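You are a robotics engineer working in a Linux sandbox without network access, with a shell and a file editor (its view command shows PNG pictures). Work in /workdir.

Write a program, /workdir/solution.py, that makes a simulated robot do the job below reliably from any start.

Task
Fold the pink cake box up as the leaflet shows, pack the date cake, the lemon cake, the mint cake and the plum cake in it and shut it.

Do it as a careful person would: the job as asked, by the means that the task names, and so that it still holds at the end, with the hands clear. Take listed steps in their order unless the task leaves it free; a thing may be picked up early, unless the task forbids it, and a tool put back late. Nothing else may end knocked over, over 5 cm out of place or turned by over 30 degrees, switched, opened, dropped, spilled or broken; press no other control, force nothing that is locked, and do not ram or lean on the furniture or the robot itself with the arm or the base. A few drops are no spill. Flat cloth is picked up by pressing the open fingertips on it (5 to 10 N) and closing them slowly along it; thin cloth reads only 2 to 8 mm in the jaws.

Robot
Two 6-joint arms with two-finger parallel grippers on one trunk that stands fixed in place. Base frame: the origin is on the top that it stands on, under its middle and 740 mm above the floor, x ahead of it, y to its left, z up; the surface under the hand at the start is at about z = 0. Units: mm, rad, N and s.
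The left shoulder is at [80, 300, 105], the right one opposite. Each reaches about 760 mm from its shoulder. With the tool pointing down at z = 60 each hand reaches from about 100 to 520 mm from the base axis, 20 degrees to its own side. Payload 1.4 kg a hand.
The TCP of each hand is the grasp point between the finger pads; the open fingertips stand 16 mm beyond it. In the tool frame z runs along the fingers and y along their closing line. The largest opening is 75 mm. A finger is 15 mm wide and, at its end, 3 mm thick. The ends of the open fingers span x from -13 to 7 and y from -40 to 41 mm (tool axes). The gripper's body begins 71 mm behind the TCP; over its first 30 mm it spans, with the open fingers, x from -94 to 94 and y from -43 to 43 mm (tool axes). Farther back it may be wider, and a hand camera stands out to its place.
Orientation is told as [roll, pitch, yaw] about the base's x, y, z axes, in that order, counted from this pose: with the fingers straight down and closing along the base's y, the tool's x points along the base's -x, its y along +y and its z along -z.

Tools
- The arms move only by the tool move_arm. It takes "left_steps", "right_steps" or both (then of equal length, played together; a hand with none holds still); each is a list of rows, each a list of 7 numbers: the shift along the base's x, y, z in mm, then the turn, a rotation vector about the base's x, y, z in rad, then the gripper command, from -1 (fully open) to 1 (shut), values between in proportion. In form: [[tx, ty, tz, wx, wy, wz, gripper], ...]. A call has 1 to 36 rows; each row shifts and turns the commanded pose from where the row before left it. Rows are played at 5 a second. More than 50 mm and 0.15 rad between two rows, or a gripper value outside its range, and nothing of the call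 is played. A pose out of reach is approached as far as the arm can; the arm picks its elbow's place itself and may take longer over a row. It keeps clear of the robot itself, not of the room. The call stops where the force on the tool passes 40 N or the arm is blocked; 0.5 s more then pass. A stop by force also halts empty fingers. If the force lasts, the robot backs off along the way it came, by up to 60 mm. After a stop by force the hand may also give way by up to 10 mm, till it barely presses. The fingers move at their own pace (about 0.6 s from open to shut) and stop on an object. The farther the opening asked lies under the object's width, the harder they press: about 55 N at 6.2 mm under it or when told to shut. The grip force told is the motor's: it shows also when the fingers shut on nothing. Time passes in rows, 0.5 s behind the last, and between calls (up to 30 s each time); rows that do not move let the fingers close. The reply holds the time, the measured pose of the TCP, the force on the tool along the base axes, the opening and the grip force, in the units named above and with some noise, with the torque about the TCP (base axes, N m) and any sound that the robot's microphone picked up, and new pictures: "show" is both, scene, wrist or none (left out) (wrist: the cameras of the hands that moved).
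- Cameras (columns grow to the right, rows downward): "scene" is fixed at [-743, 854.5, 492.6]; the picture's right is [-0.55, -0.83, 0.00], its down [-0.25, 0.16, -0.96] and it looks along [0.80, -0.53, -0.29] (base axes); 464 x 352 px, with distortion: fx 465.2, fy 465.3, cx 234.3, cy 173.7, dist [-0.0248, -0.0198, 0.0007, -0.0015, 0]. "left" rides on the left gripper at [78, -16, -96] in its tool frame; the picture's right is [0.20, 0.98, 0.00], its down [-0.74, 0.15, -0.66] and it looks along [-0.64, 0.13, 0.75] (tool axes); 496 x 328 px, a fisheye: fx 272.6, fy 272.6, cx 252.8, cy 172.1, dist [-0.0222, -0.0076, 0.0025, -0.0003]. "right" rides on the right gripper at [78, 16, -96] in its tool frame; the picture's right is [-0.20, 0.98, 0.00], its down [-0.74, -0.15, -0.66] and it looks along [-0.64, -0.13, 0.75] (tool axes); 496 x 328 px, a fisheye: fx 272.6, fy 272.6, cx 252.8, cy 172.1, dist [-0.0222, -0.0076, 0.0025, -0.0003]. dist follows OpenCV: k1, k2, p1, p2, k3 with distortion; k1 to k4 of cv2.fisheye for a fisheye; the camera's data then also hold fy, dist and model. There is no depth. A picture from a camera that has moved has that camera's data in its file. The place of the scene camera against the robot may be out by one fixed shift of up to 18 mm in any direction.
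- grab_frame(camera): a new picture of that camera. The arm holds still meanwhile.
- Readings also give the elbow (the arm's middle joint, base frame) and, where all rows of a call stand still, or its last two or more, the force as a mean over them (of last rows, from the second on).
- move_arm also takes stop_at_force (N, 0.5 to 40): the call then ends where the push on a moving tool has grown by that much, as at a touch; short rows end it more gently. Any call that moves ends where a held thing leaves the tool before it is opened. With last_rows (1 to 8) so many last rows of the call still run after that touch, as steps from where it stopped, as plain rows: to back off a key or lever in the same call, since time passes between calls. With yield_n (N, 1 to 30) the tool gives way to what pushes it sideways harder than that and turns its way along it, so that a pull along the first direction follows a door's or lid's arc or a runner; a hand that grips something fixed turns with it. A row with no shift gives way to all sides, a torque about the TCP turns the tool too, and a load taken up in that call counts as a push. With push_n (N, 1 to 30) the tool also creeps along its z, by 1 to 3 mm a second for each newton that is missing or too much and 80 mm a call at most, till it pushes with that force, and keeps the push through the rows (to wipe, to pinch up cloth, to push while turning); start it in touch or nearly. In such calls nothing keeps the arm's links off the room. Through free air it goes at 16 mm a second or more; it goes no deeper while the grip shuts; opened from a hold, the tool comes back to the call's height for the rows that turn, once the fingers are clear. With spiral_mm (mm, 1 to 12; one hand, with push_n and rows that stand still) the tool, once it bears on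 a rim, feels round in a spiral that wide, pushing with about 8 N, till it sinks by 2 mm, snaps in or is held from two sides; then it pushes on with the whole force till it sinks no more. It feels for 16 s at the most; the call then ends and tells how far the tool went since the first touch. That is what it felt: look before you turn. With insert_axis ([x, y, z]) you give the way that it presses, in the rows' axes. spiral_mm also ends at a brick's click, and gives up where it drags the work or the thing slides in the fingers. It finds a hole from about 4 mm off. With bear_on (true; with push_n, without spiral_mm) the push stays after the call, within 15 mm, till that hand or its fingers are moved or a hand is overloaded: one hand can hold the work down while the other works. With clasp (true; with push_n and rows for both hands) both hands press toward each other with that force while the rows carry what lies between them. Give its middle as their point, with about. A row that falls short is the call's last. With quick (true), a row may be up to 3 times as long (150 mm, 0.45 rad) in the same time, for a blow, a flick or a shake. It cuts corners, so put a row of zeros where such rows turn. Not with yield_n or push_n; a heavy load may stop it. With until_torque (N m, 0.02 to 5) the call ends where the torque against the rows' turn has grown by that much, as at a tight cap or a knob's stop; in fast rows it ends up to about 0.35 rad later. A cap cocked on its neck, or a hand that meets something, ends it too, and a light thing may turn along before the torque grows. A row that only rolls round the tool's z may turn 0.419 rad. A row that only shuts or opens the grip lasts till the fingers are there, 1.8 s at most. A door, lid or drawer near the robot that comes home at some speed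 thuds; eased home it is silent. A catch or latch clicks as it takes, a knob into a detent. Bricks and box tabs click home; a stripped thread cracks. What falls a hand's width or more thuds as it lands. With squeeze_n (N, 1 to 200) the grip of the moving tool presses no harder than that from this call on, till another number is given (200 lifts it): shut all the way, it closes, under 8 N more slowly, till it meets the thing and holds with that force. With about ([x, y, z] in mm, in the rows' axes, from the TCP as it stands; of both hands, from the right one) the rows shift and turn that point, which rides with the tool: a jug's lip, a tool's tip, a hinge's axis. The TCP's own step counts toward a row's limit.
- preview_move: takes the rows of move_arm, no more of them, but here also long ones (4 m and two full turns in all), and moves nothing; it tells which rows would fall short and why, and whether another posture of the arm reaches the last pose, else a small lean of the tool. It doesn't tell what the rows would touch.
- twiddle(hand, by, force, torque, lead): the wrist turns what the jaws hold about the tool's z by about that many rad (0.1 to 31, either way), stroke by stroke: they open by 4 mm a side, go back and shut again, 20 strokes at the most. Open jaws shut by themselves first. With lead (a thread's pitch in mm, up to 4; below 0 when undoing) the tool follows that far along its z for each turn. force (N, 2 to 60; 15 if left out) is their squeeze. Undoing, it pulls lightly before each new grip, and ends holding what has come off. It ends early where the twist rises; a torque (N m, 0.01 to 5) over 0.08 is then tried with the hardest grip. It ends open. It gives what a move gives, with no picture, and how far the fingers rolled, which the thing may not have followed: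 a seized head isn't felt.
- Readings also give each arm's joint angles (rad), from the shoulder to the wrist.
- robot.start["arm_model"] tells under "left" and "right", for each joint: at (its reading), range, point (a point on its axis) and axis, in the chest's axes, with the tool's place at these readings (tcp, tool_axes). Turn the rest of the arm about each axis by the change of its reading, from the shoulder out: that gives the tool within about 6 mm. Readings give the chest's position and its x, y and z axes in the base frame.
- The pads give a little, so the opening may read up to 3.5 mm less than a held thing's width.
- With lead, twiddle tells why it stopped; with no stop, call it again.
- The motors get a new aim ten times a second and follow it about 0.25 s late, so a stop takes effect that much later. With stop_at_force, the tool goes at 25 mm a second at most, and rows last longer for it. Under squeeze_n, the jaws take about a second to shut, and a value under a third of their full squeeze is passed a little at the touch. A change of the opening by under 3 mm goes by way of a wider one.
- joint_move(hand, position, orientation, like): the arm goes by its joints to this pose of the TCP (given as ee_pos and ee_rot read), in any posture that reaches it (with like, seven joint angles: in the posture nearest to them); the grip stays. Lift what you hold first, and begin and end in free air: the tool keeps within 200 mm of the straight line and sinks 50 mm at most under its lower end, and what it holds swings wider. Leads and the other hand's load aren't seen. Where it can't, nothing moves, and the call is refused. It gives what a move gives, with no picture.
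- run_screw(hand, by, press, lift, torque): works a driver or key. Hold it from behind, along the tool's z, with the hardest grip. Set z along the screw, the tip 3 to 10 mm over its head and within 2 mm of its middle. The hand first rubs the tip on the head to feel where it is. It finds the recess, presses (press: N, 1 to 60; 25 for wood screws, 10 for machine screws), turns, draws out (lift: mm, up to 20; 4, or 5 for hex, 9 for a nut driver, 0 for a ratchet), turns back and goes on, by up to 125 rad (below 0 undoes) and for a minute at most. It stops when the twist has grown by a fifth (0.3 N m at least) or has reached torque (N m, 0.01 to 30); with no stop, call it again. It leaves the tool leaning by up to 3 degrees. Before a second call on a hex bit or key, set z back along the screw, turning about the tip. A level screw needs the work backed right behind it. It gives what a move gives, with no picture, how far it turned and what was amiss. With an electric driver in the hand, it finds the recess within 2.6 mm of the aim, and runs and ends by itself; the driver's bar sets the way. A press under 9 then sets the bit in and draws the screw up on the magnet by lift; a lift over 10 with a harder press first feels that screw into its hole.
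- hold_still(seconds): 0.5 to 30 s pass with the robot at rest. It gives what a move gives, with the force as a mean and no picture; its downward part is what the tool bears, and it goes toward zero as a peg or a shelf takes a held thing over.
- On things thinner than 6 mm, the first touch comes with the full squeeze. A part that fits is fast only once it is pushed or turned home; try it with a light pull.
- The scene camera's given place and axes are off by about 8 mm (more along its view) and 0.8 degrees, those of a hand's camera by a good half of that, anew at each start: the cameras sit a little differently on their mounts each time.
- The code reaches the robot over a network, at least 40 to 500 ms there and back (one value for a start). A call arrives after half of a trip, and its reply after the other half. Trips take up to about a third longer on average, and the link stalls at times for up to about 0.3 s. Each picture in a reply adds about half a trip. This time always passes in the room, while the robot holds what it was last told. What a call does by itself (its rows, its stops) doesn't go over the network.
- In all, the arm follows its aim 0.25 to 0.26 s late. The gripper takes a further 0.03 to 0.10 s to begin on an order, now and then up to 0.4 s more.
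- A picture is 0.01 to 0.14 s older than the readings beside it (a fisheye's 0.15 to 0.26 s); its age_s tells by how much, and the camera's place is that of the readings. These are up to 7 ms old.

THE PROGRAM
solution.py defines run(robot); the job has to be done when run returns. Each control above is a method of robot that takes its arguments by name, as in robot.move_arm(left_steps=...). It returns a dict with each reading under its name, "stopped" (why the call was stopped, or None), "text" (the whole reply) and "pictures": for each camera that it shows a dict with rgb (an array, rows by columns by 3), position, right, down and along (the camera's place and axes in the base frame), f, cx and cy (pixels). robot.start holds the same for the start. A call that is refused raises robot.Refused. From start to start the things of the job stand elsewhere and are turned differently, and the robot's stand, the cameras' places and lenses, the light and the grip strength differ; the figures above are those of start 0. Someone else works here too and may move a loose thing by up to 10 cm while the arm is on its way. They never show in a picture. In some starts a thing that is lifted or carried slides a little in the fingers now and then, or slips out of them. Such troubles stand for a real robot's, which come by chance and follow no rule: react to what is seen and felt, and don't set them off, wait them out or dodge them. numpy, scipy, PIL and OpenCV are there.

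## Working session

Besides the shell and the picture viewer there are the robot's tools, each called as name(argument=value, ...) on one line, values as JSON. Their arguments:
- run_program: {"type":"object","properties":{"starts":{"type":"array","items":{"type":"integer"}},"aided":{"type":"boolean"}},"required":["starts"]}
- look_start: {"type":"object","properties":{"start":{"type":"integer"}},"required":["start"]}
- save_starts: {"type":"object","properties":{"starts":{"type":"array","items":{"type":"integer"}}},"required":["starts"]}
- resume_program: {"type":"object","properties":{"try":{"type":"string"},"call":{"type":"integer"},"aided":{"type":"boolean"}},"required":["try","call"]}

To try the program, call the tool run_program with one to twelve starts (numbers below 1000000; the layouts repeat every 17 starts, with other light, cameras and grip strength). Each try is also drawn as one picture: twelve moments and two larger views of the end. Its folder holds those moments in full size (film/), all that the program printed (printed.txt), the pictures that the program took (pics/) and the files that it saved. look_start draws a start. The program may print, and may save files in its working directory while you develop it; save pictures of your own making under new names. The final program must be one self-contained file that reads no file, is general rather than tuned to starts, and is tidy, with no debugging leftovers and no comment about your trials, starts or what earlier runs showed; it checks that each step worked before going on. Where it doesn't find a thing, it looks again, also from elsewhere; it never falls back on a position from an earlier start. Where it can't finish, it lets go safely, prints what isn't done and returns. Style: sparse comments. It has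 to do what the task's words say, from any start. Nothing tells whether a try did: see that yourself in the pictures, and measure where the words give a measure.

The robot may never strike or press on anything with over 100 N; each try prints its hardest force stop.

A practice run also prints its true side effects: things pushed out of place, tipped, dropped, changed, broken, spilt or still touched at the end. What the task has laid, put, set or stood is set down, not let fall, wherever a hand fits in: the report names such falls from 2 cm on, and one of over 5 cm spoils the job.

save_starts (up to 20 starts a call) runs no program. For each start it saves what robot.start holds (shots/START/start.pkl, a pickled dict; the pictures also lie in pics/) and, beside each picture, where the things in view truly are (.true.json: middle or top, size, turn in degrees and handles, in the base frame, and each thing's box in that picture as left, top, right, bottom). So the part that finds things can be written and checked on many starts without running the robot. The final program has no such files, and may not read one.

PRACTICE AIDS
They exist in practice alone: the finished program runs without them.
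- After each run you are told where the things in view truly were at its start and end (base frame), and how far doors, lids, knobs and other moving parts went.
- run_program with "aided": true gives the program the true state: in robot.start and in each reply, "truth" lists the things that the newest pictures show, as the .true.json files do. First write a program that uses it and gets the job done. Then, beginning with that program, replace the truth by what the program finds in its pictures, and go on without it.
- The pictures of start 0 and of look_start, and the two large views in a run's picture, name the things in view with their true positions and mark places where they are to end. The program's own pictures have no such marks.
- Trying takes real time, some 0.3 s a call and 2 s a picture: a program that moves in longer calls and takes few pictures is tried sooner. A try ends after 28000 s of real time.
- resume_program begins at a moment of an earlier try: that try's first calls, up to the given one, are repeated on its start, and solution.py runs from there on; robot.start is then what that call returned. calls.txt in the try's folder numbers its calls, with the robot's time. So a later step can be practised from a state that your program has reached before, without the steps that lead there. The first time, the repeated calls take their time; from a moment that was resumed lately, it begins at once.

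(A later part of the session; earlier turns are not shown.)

```bash
cd /workdir && wc -l src/* && cat src/kin.py src/cam.py src/box.py
```

```text
    1 src/LIB
  202 src/arms.py
   59 src/box.py
   68 src/cam.py
  100 src/dev.py
  146 src/hands.py
   84 src/job.py
  170 src/kin.py
  208 src/plan.py
   61 src/prim.py
  118 src/room.py
  227 src/see.py
    7 src/t1.py
  254 src/ways.py
 1705 total
import re
import time
from itertools import product

import numpy as np
import cv2
from scipy import ndimage
from scipy.optimize import least_squares
from scipy.spatial import ConvexHull
from scipy.spatial.transform import Rotation

DEG = np.pi / 180
X, Y, Z = np.eye(3)
DOWN = np.diag([-1.0, 1.0, -1.0])
SIGN = {'left': 1, 'right': -1}
OTHER = {'left': 'right', 'right': 'left'}


def vec(*v):
    return np.array(v, float)


def unit(v):
    v = np.asarray(v, float)
    return v / np.linalg.norm(v)


def wrap(a):
    return (a + np.pi) % (2 * np.pi) - np.pi


def rot(v):
    return cv2.Rodrigues(np.asarray(v, float))[0]


def rotvec(R):
    return Rotation.from_matrix(R).as_rotvec()


def pose(p=(0, 0, 0), R=None):
    T = np.eye(4)
    T[:3, 3] = p
    if R is not None:
        T[:3, :3] = R
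    return T


def inv(T):
    return pose(-T[:3, :3].T @ T[:3, 3], T[:3, :3].T)


def apply(T, p):
    return np.asarray(p, float) @ np.swapaxes(T[..., :3, :3], -1, -2) + (T[:3, 3] if T.ndim == 2 else T[..., None, :3, 3])


def turn_about(point, v):
    R = rot(v)
    return pose(point - R @ point, R)


def frame(z, y):
    z = unit(z)
    y = unit(y - z * np.dot(y, z))
    return np.column_stack([np.cross(y, z), y, z])


def blend(A, B, s):
    R = rot(s * rotvec(B[:3, :3] @ A[:3, :3].T)) @ A[:3, :3]
    return pose(A[:3, 3] + s * (B[:3, 3] - A[:3, 3]), R)


def flat(x, y, yaw):
    T = np.tile(np.eye(4), np.shape(yaw) + (1, 1))
    T[..., 0, 0] = T[..., 1, 1] = np.cos(yaw)
    T[..., 0, 1], T[..., 1, 0], T[..., 0, 3], T[..., 1, 3] = -np.sin(yaw), np.sin(yaw), x, y
    return T


def heading(T):
    return np.arctan2(T[..., 1, 0], T[..., 0, 0])


def dot(a, b):
    return np.einsum('...i,...i', a, b)


def norm(a):
    return np.sqrt(dot(a, a))


Q_LO = vec(-2.58, -1.535, 0.30, -1.535, 0.035, -2.059)
Q_HI = vec(3.01, 2.059, 3.054, 1.535, 3.106, 2.059)
UPPER, FORE, FORE_RISE, WRIST, HAND, HAND_OFFSET = 264.0, 245.0, 60.0, 74.0, 166.3, 44.0
FOOT = {side: vec(60, 300 * s, 105) for side, s in SIGN.items()}
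STIFFNESS = vec(80, 80, 80, 10, 10, 10) * 1000
UNREAD_GIVE = 0.115
FRICTION_LAG = vec(0.4, 0.65, 0.65, 0.45, 0.5, 0.45) * DEG


def forward(side, q):
    """Tool poses, joint points and joint axes for any array of joint angles."""
    s = SIGN[side]
    q = np.moveaxis(np.asarray(q, float), -1, 0)[..., None]
    out = np.cos(q[0]) * X - s * np.sin(q[0]) * Y
    across = np.cos(q[0]) * Y + s * np.sin(q[0]) * X

    def link(angle):
        return np.sin(angle) * out + np.cos(angle) * Z

    fore, last = q[1] + q[2], q[1] + q[2] + q[3]
    shoulder = FOOT[side] + 20 * out
    elbow = shoulder + UPPER * link(q[1])
    wrist = elbow + FORE * link(fore) + FORE_RISE * link(fore - np.pi / 2)
    hand = wrist + WRIST * link(last)
    up = link(last - np.pi / 2)
    z = np.sin(q[4]) * link(last) - s * np.cos(q[4]) * across
    level = s * np.cos(q[4]) * link(last) + np.sin(q[4]) * across
    x = -np.cos(q[5]) * up - s * np.sin(q[5]) * level
    y = np.cos(q[5]) * level - s * np.sin(q[5]) * up
    T = np.zeros(z.shape[:-1] + (4, 4))
    T[..., :3, :] = np.stack([x, y, z, hand + HAND * z + HAND_OFFSET * x], -1)
    T[..., 3, 3] = 1
    return (T, np.stack([shoulder - 20 * out, shoulder, elbow, wrist, hand, hand], -2),
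            np.stack([0 * z - s * Z, across, across, across, s * up, -s * z], -2))


def inverse(side, T):
    """Joint angles for tool poses and their least distance (rad) from a limit; negative if out of reach."""
    s = SIGN[side]
    x, y, z, p = np.moveaxis(T[..., :3, :], -1, 0)
    hand = p - HAND * z - HAND_OFFSET * x - FOOT[side]
    az = np.arctan2(hand[..., 1], hand[..., 0])
    cos, sin = np.cos(az)[..., None], np.sin(az)[..., None]
    out, across = cos * X + sin * Y, cos * Y - sin * X
    pitch = np.pi / 2 - np.arctan2(dot(z, out), -z[..., 2])
    swing = np.arcsin(np.clip(dot(z, across), -1, 1))
    up = out * np.sin(pitch)[..., None] + Z * np.cos(pitch)[..., None]
    roll = np.arctan2(dot(y, up), -dot(x, up))
    r, h = dot(hand, out) - 20 - WRIST * np.cos(pitch), hand[..., 2] + WRIST * np.sin(pitch)
    fore, d = np.hypot(FORE, FORE_RISE), np.hypot(r, h)
    bend = np.arccos(np.clip((d * d - UPPER ** 2 - fore ** 2) / (2 * UPPER * fore), -1, 1))
    q2 = np.arctan2(r, h) - np.arctan2(fore * np.sin(bend), UPPER + fore * np.cos(bend))
    q3 = bend + np.arctan2(FORE_RISE, FORE)
    q = np.stack([-s * az, q2, q3, pitch - q2 - q3 + np.pi / 2, np.pi / 2 + s * swing, -s * roll], -1)
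    return q, np.minimum(np.minimum(q - Q_LO, Q_HI - q).min(-1), (UPPER + fore - 1 - d) / 50)


def jacobian(side, q, point=None):
    T, points, axes = forward(side, q)
    point = T[..., :3, 3] if point is None else point
    return np.concatenate([np.cross(axes, point[..., None, :] - points), axes], -1)


def read_pose(reply, side):
    return pose(reply[side + '_ee_pos'], Rotation.from_euler('xyz', reply[side + '_ee_rot']).as_matrix() @ DOWN)


def sag(side, q):
    """How far the hand's weight bends the joints beyond their readings."""
    return jacobian(side, q, apply(forward(side, q)[0], vec(-40, 0, -125)))[:, 2] * -14 * UNREAD_GIVE / STIFFNESS


def climb(score, start, spread, rounds=9, tries=400, keep=12):
    """Random search that narrows round by round; score takes rows of values and the width of the search (1 at first)."""
    rng, pool = np.random.default_rng(0), np.atleast_2d(start)
    for width in 0.62 ** np.arange(rounds):
        pool = np.vstack([pool, rng.choice(pool, tries) + rng.normal(size=(tries, pool.shape[1])) * spread * width])
        scores = score(pool, width)
        pool = pool[np.argsort(-scores)[:keep]]
    return pool[0], scores.max()


class View:
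    """One picture with its lens and the camera's place as read."""

    def __init__(self, pic):
        self.rgb = np.asarray(pic['rgb'])
        self.h, self.w = self.rgb.shape[:2]
        self.f = vec(pic['f'], pic.get('fy', pic['f']))
        self.c = vec(pic['cx'], pic['cy'])
        self.fisheye = pic.get('model') == 'fisheye'
        self.k = np.array(pic.get('dist', np.zeros(5)), float)
        u, _, vt = np.linalg.svd(np.column_stack([pic['right'], pic['down'], pic['along']]))
        self.T = pose(pic['position'], u @ vt)

    def _bend(self, x, y):
        k, r2 = self.k, x * x + y * y
        gain = 1 + r2 * (k[0] + r2 * (k[1] + r2 * k[4]))
        return (x * gain + 2 * k[2] * x * y + k[3] * (r2 + 2 * x * x),
                y * gain + k[2] * (r2 + 2 * y * y) + 2 * k[3] * x * y)

    def _gain(self, angle):
        k, a2 = self.k, angle * angle
        return 1 + a2 * (k[0] + a2 * (k[1] + a2 * (k[2] + a2 * k[3])))

    def pixels(self, p):
        """Pixels of points given in the camera's frame; far outside the picture where unseen."""
        x, y, z = np.moveaxis(np.asarray(p, float), -1, 0)
        r = np.hypot(x, y) + 1e-9
        angle = np.arctan2(r, z)
        if self.fisheye:
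            s = angle * self._gain(angle) / r
            uv = np.stack([x * s, y * s], -1)
        else:
            z = np.maximum(z, 1e-3)
            uv = np.stack(self._bend(x / z, y / z), -1)
        return np.where((angle < (1.5 if self.fisheye else 0.95))[..., None], uv * self.f + self.c, -1e4)

    def project(self, p, T=None):
        return self.pixels(apply(inv(self.T if T is None else T), p))

    def rays(self, uv):
        u, v = np.moveaxis((np.asarray(uv, float) - self.c) / self.f, -1, 0)
        if self.fisheye:
            angle = r = np.hypot(u, v) + 1e-9
            for _ in range(5):
                angle = r / self._gain(angle)
            return np.stack([u / r * np.sin(angle), v / r * np.sin(angle), np.cos(angle)], -1)
        x, y = u, v
        for _ in range(5):
            bx, by = self._bend(x, y)
            x, y = x + u - bx, y + v - by
        d = np.stack([x, y, np.ones_like(x)], -1)
        return d / np.linalg.norm(d, axis=-1, keepdims=True)

    def on_level(self, uv, z, T=None):
        T = self.T if T is None else T
        d = self.rays(uv) @ T[:3, :3].T
        return T[:3, 3] + d * ((z - T[2, 3]) / np.minimum(d[..., 2:], -1e-3))

    def inside(self, uv, rim=2):
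        return (uv[..., 0] > rim) & (uv[..., 0] < self.w - 1 - rim) & (uv[..., 1] > rim) & (uv[..., 1] < self.h - 1 - rim)


def sample(image, uv):
    grid = np.asarray(uv, np.float32)
    out = cv2.remap(image, grid.reshape(len(grid), -1, 2), None, cv2.INTER_LINEAR)
    return out.reshape(grid.shape[:-1] + image.shape[2:])


CARD = 3.0


def both_ways(half):
    return half + [(x, -y) for x, y in half[::-1]]


def blank_panels():
    """name: (parent, point on its crease, direction away from the parent, outline), all in the flat blank."""
    panels = {
        'base': (None, (0, 0), (1, 0), both_ways([(-86.5, 81.5), (86.5, 81.5)])),
        'front': ('base', (86.5, 0), (1, 0), both_ways([(86.5, 82.8), (134, 82.8)])),
        'top': ('front', (134, 0), (1, 0), both_ways([(134, 79.5), (141.5, 79.5)])),
        'inner': ('top', (141.5, 0), (1, 0), both_ways([(141.5, 79.5), (185.5, 77)])),
        'back': ('base', (-86.5, 0), (-1, 0), both_ways([(-135, 81.5), (-86.5, 81.5)])),
        'lid': ('back', (-135, 0), (-1, 0), both_ways([(-297, 77.5), (-135, 77.5)])),
        'tuck': ('lid', (-297, 0), (-1, 0), both_ways([(-337, 60), (-297, 71)])),
    }
    for s, mark in (1, '+'), (-1, '-'):
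        for name, parent, point, out, outline in (
                ('side', 'base', (0, 81.5), (0, 1), [(-83, 81.5), (-83, 129.5), (83, 129.5), (83, 81.5)]),
                ('fear', 'side' + mark, (83, 106), (1, 0), [(83, 83.5), (83, 128), (125, 128), (141, 118), (141, 83.5)]),
                ('bear', 'side' + mark, (-83, 106), (-1, 0), [(-138, 83.5), (-138, 118), (-122, 128), (-83, 128), (-83, 83.5)]),
                ('wing', 'lid', (-216, 77.5), (0, 1), [(-289, 77.5), (-274, 116), (-184, 116), (-165, 107), (-150, 96), (-142, 85), (-140.5, 77.5)])):
            panels[name + mark] = (parent, (point[0], s * point[1]), (out[0], s * out[1]), [(x, s * y) for x, y in outline][::s])
    return panels


PANELS = blank_panels()


def panel_frames(angles):
    """Where each panel's points of the flat blank lie in the box's frame; angles in degrees."""
    frames = {None: np.eye(4)}
    for name, (parent, point, out, _) in PANELS.items():
        frames[name] = frames[parent] @ turn_about(vec(*point, CARD / 2), angles.get(name, 0) * DEG * vec(out[1], -out[0], 0))
    return frames


def crease(name, along=0.0):
    """Frame on the table under a crease of the flat blank, y away from the parent panel."""
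    _, point, out, _ = PANELS[name]
    R = frame(Z, vec(*out, 0))
    return pose(vec(*point, 0) + along * R[:, 0], R)


def rim_points(angles, step=45):
    frames, points = panel_frames(angles), []
    for name, (*_, outline) in PANELS.items():
        corners = np.array([(x, y, CARD / 2) for x, y in outline])
        for a, b in zip(corners, np.roll(corners, 1, 0)):
            points += list(apply(frames[name], np.linspace(a, b, int(norm(b - a) / step) + 1, endpoint=False)))
    return np.unique(np.round(np.array(points) / 4), axis=0) * 4


def raised_panels(angles):
    return [name for name, F in panel_frames(angles).items() if F[2, 2] < 0.99 or F[2, 3] > 5]
```

```bash
cd /workdir && cat src/arms.py src/room.py
```

```text
TIP = vec(1.3, 0, 16)
WIDE = 75.0


class Trouble(Exception):
    """A step did not go as planned."""


class Slip(Trouble):
    """The jaws have lost what they held."""


class Barred(Trouble):
    """The robot has held an arm back from itself."""


class Way:
    """Waypoints of a fingertip (finger 1 or -1 along the tool's y, 0 for the middle), each with the force it is to exert."""

    def __init__(self, R=None, opening=0.0, finger=0, points=()):
        self.points, self.cost, self.style = list(points), 0.0, None
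        self.last = self.points[-1] if self.points else dict(R=R, opening=opening, finger=finger, shut=False, speed=30.0)

    def __add__(self, other):
        return Way(points=self.points + other.points)

    def __getitem__(self, part):
        return Way(points=self.points[part])

    def offered(self, style, cost=0.0):
        self.style, self.cost = style, cost
        return self

    def keys(self):
        """The few waypoints that stand for all of them."""
        spots = np.array([np.r_[apply(tool_pose(w), -80 * Z), w['p'], 3 * w['force']] for w in self.points])
        chosen, gaps = [0], norm(spots - spots[0])
        while gaps.max() > 28:
            chosen.append(gaps.argmax())
            gaps = np.minimum(gaps, norm(spots - spots[chosen[-1]]))
        return Way(points=[self.points[i] for i in sorted(chosen)])

    def to(self, p=None, force=(0, 0, 0), **changes):
        self.last = dict(self.last, force=vec(*force), **changes)
        if p is not None:
            self.last['p'] = vec(*p)
        self.points.append(self.last)
        return self

    def placed(self, T, extra=0.0):
        R = T[:3, :3]
        return Way(points=[dict(w, p=apply(T, w['p']), R=R @ w['R'], force=R @ w['force'] + extra) for w in self.points])

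    def poses(self):
        return np.array([tool_pose(w) for w in self.points])

    def openings(self):
        return np.array([w['opening'] for w in self.points])


def tool_pose(w):
    return pose(w['p'] - w['R'] @ (TIP + Y * w['finger'] * w['opening'] / 2), w['R'])


def waypoint(T, opening, finger=0):
    return Way(T[:3, :3], opening, finger).to(apply(T, TIP + Y * finger * opening / 2)).last


def row_between(A, B):
    return np.r_[B[:3, 3] - A[:3, 3], rotvec(B[:3, :3] @ A[:3, :3].T)]


class Arm:
    """One soft arm: keeps track of its commanded pose and leads it so that the fingertip goes where it should."""

    def __init__(self, robot, side, belief):
        self.robot, self.side, self.belief, self.reply = robot, side, belief, robot.start
        self.other, self.asked, self.view = None, self.opening, View(robot.start['pictures'][side])
        self.seat = self.mount = inv(self.read) @ self.view.T
        self.forget()

    def forget(self):
        self.command, self.lead = self.read, np.zeros(6)
        self.at = waypoint(self.T, self.opening)

    @property
    def read(self):
        return read_pose(self.reply, self.side)

    def bent(self, read):
        """The joint angles at a pose as read, with the bending that the motors do not sense."""
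        q = inverse(self.side, read)[0]
        return q + sag(self.side, q) - UNREAD_GIVE * (inverse(self.side, self.command)[0] - q)

    @property
    def q(self):
        return self.bent(self.read) + self.belief.offsets(self.side)

    @property
    def T(self):
        return forward(self.side, self.q)[0]

    @property
    def opening(self):
        return self.reply[self.side + '_opening']

    @property
    def force(self):
        return -vec(*self.reply[self.side + '_ft_force'])

    def tip(self, finger=0):
        return apply(self.T, TIP + Y * finger * self.opening / 2)

    def follow(self, way, **options):
        fine = []
        for w in way.points:
            a = dict(waypoint(tool_pose(self.at), self.at['opening'], w['finger']), force=self.at['force'])
            turn = rotvec(w['R'] @ a['R'].T)
            n = int(max(norm(w['p'] - a['p']) / w['speed'], norm(turn) / 0.13, norm(w['force'] - a['force']) / 6,
                        abs(w['opening'] - a['opening']) / 20)) + 1
            s, drop = 0, max(a['p'][2] - w['p'][2], 1e-3)
            while s < 0.999:
                gentle = max(3.5, 0.5 * (a['p'][2] - s * drop - 10))
                s = min(s + 1 / n, s + gentle / drop, 1)
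                fine.append(dict(w, R=rot(s * turn) @ a['R'], **{k: a[k] + s * (w[k] - a[k]) for k in ('p', 'opening', 'force')}))
            self.at = w
        q = inverse(self.side, np.array([tool_pose(w) for w in fine]))[0]
        J = jacobian(self.side, q, np.array([w['p'] for w in fine]))[..., :3]
        load = dot(J, np.array([w['force'] for w in fine])[:, None]) / STIFFNESS
        return self.play(q, load, [0 if w['shut'] else w['opening'] for w in fine], **options)

    def settle(self):
        """Adds to the force until the fingertip stands where it should; returns what was added."""
        before = self.at['force']
        for _ in range(3):
            miss = self.at['p'] - self.tip(self.at['finger'])
            if norm(miss) < 3.5:
                break
            J = jacobian(self.side, self.q, self.at['p'])[:, :3]
            more = np.linalg.solve(J.T @ (J / STIFFNESS[:, None]), miss)
            self.follow(Way(points=[dict(self.at, force=self.at['force'] + more * min(1, 4 / norm(more)))]))
        return self.at['force'] - before

    def swing(self, postures, opening, **options):
        """Straight in joint space through the postures."""
        q = [inverse(self.side, tool_pose(self.at))[0], *postures]
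        self.at = waypoint(forward(self.side, q[-1])[0], opening)
        self.play(np.array(q[1:]), np.zeros((len(postures), 6)), [opening] * len(postures), **options)
        self.regain()

    def play(self, postures, loads, openings, **options):
        rows, commands = [], [self.command]
        before, aim = self.q, inverse(self.side, self.command)[0]
        for q, load, opening in zip(postures, loads, openings):
            self.lead = np.clip(self.lead + (q - before) * 3, -FRICTION_LAG, FRICTION_LAG)
            goal = q - self.belief.offsets(self.side) - sag(self.side, q) + (1 + UNREAD_GIVE) * load + self.lead
            goal = np.clip(goal, Q_LO + 0.01, Q_HI - 0.01)
            goal[2] = max(goal[2], 0.36)
            if abs(opening - self.asked) > 3.3 or opening in (0, WIDE):
                self.asked = opening
            n = 1
            while True:
                chain = [commands[-1], *forward(self.side, np.linspace(aim, goal, n + 1)[1:])[0]]
                steps = np.array([row_between(A, B) for A, B in zip(chain, chain[1:])])
                excess = max(norm(steps[:, :3]).max() / 46, norm(steps[:, 3:]).max() / 0.147)
                if excess <= 1:
                    break
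                n = max(n + 1, int(n * excess))
            rows += [[*map(float, step), float(np.clip(1 - 2 * self.asked / WIDE, -1, 1))] for step in steps]
            commands += chain[1:]
            before, aim = q, goal
        for i in range(0, len(rows), 36):
            start = self.read
            self.reply = self.robot.move_arm(**{self.side + '_steps': rows[i:i + 36]}, **options)
            refusal = re.search(r'row (\d+): (the arm would meet[^;]*); short by ([\d.]+) mm', self.reply['text'])
            self.other.reply = self.reply
            if self.reply['stopped']:
                self.forget()
                self.other.forget()
                raise (Slip if 'left the tool' in self.reply['stopped'] else Trouble)(f'the {self.side} arm was {self.reply["stopped"]}')
            if refusal:
                k, force = i + int(refusal[1]), self.at['force']
                self.forget()
                self.command = blend(commands[k], commands[k - 1], min(float(refusal[3]) / (norm(vec(*rows[k - 1][:3])) + 0.1), 1))
                self.at = dict(self.at, force=force)
                raise Barred(f'on the {self.side}, {refusal[2]}')
            self.track(commands[i], commands[min(i + 36, len(rows))], start)
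        return self.reply

    def track(self, first, last, start):
        """The robot may have dropped a loaded command before the call; the motors' torque tells."""
        wrench = np.r_[self.force, -1000 * vec(*self.reply[self.side + '_moment'])]
        q = inverse(self.side, self.read)[0]
        felt = forward(self.side, q + jacobian(self.side, q) @ wrench / STIFFNESS)[0][:3, 3]
        dropped = pose(last[:3, 3] - first[:3, 3] + start[:3, 3], last[:3, :3] @ first[:3, :3].T @ start[:3, :3])
        self.command = dropped if norm(felt - last[:3, 3]) > 25 + norm(felt - dropped[:3, 3]) else last

    def regain(self):
        """In free air the readings tell where the command lies."""
        self.command = forward(self.side, inverse(self.side, self.read)[0] + self.lead)[0]


# Spheres that cover the hand (x, y, z, radius in the tool's frame; last column: which finger it rides on)
HAND_SPHERES = np.array(
    [(x, f * y, z, r, f) for f in (1, -1) for x, y, z, r in (
        (0, 2, 11, 5), (-7, 3, -1, 11), (-4, 6, -20, 11), (-28, 5, -22, 12), (-4, 9, -44, 14), (-52, 7, -48, 15))]
    + [(x, y, -80, 26, 0) for x in (-12, -72) for y in (-22, 22)]
    + [(-44, 0, -125, 38, 0), (20, 0, -108, 12, 0), (48, 0, -102, 14, 0)], float)
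ARM_RADII = vec(34, 34, 34, 46, 42, 32, 32, 42, 40, 38)
RADII = np.r_[HAND_SPHERES[:, 3], 19, ARM_RADII]
FINGERS = 12


def hand_spheres(T, opening, sign=0):
    local = np.vstack([HAND_SPHERES, (78, -16 * sign, -96, 0, 0)])
    local = local[:, :3] + Y * local[:, 4:] * np.asarray(opening, float)[..., None, None] / 2
    return local @ np.swapaxes(T[..., :3, :3], -1, -2) + T[..., None, :3, 3]


def spheres(side, q, opening):
    """Middles of the spheres that cover an arm; the first FINGERS of them are the fingers."""
    T, points, axes = forward(side, q)
    _, shoulder, elbow, wrist, hand, _ = np.moveaxis(points, -2, 0)
    fore = (wrist - elbow) / np.hypot(FORE, FORE_RISE)
    knee = elbow + 60 * fore + 45 * np.cross(fore, axes[..., 1, :])
    links = ([shoulder + s * (elbow - shoulder) for s in (0.3, 0.52, 0.74, 1)] + [knee + s * (wrist - knee) for s in (0, 0.35, 0.65, 1)]
             + [hand, hand + 55 * SIGN[side] * axes[..., 4, :]])
    return np.concatenate([hand_spheres(T, opening, SIGN[side]), np.stack(links, -2)], -2)


def from_segment(p, a, b):
    s = np.clip(dot(p - a, b - a) / dot(b - a, b - a), 0, 1)
    return norm(p - a - s[..., None] * (b - a))


def from_block(p, low, high):
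    d = np.maximum(low - p, p - high)
    return norm(np.maximum(d, 0)) + np.minimum(d.max(-1), 0)


def from_stand(p):
    """Distance from the mast and the arms' feet."""
    parts = [from_segment(p, vec(0, 0, 0), vec(0, 0, 45)) - 46, from_segment(p, vec(0, 0, 60), vec(-230, 0, 700)) - 26]
    return np.min(parts + [from_segment(p, foot * (1, 1, 0), foot) - 46 for foot in FOOT.values()], 0)


STAND_BALLS = np.vstack([np.linspace((0, 0, 0, 46), (0, 0, 40, 40), 3), np.linspace((0, 0, 60, 26), (-115, 0, 380, 26), 10)]
                        + [np.linspace((*foot[:2], 0, 55), (*foot, 50), 3) for foot in FOOT.values()])


def from_body(p):
    """Distance from the zone round the stand that the robot keeps its hands out of."""
    p = np.stack([p[..., 0], np.abs(p[..., 1]), p[..., 2]], -1)
    return np.min([from_segment(p, vec(0, 0, 0), vec(0, 0, 45)) - 54, from_segment(p, vec(0, 0, 60), vec(-230, 0, 700)) - 36,
                   from_segment(p, vec(60, 300, 0), vec(60, 300, 100)) - 71, from_block(p, vec(-140, 195, 0), vec(94, 405, 43)) - 8], 0)


LEAFLET = vec(210, 96.5, 265)
RIDGE = 48.0


def from_leaflet(p, T):
    x, y, z = np.moveaxis(apply(inv(T), p), -1, 0)
    section, ridge = np.stack([y, z], -1), vec(RIDGE, LEAFLET[2] + 15)
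    d = np.minimum(*(from_segment(section, vec(s * LEAFLET[1], 0), ridge) for s in (1, -1)))
    d = np.where(z < np.interp(y, [-LEAFLET[1], RIDGE, LEAFLET[1]], [0, ridge[1], 0]), -d, d)
    d = np.stack([d, np.abs(x) - LEAFLET[0]], -1)
    return norm(np.maximum(d, 0)) + np.minimum(d.max(-1), 0)


def from_panels(p, angles, names):
    """Distance of points in the box's frame from the named panels."""
    frames = panel_frames(angles)
    d = np.full(p.shape[:-1], np.inf)
    for name in names:
        outline = np.array(PANELS[name][3])
        d = np.minimum(d, from_block(apply(inv(frames[name]), p), vec(*outline.min(0), 0), vec(*outline.max(0), CARD)))
    return d


def between_arms(a, b):
    return (norm(a[..., :, None, :] - b[..., None, :, :]) - RADII[:, None] - RADII).min((-1, -2))


BOARD = vec(85, 85, 31)
CORNERS = np.array([(1, 1, 0), (-1, 1, 0), (-1, -1, 0), (1, -1, 0)], float)


class Room:
    """What stands on the table. The table itself is taken to reach only as far as things stand on it."""

    def __init__(self, leaflet, board, blank):
        self.leaflet, self.board = leaflet, board
        feet = [foot + 55 * CORNERS for foot in (*FOOT.values(), 0 * X)]
        ground = [apply(leaflet, CORNERS * LEAFLET), apply(board, CORNERS * BOARD), apply(blank, CORNERS * (140, 128, 0)), *feet]
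        self.edges = ConvexHull(np.vstack(ground)[:, :2]).equations

    def beyond(self, p):
        return (p[..., :2] @ self.edges[:, :2].T + self.edges[:, 2]).max(-1)

    def from_board(self, p):
        return from_block(apply(inv(self.board), p), -BOARD, BOARD)

    def for_arm(self, P, busy=True):
        """Least clearance of an arm's spheres; busy fingers may touch the table and the board."""
        d = np.minimum(from_leaflet(P, self.leaflet) - 8, 150 - self.beyond(P))
        d[..., :-10] = np.minimum(d[..., :-10], from_body(P[..., :-10, :]))
        d[..., -7:] = np.minimum(d[..., -7:], from_stand(P[..., -7:, :]))
        low = np.minimum(P[..., 2], self.from_board(P))
        if busy:
            low[..., :FINGERS] = np.inf
        return (np.minimum(d, low) - RADII).min(-1)

    def for_box(self, B, points):
        """Least clearance of the box; flat card slides under the stand and may overhang a little."""
        p = apply(B, points)
        d = np.minimum(np.minimum(from_leaflet(p, self.leaflet) - 4, self.from_board(p)), 70 - self.beyond(p))
        return np.minimum(d, np.where(points[:, 2] > 5, from_stand(p), np.inf)).min(-1)
```

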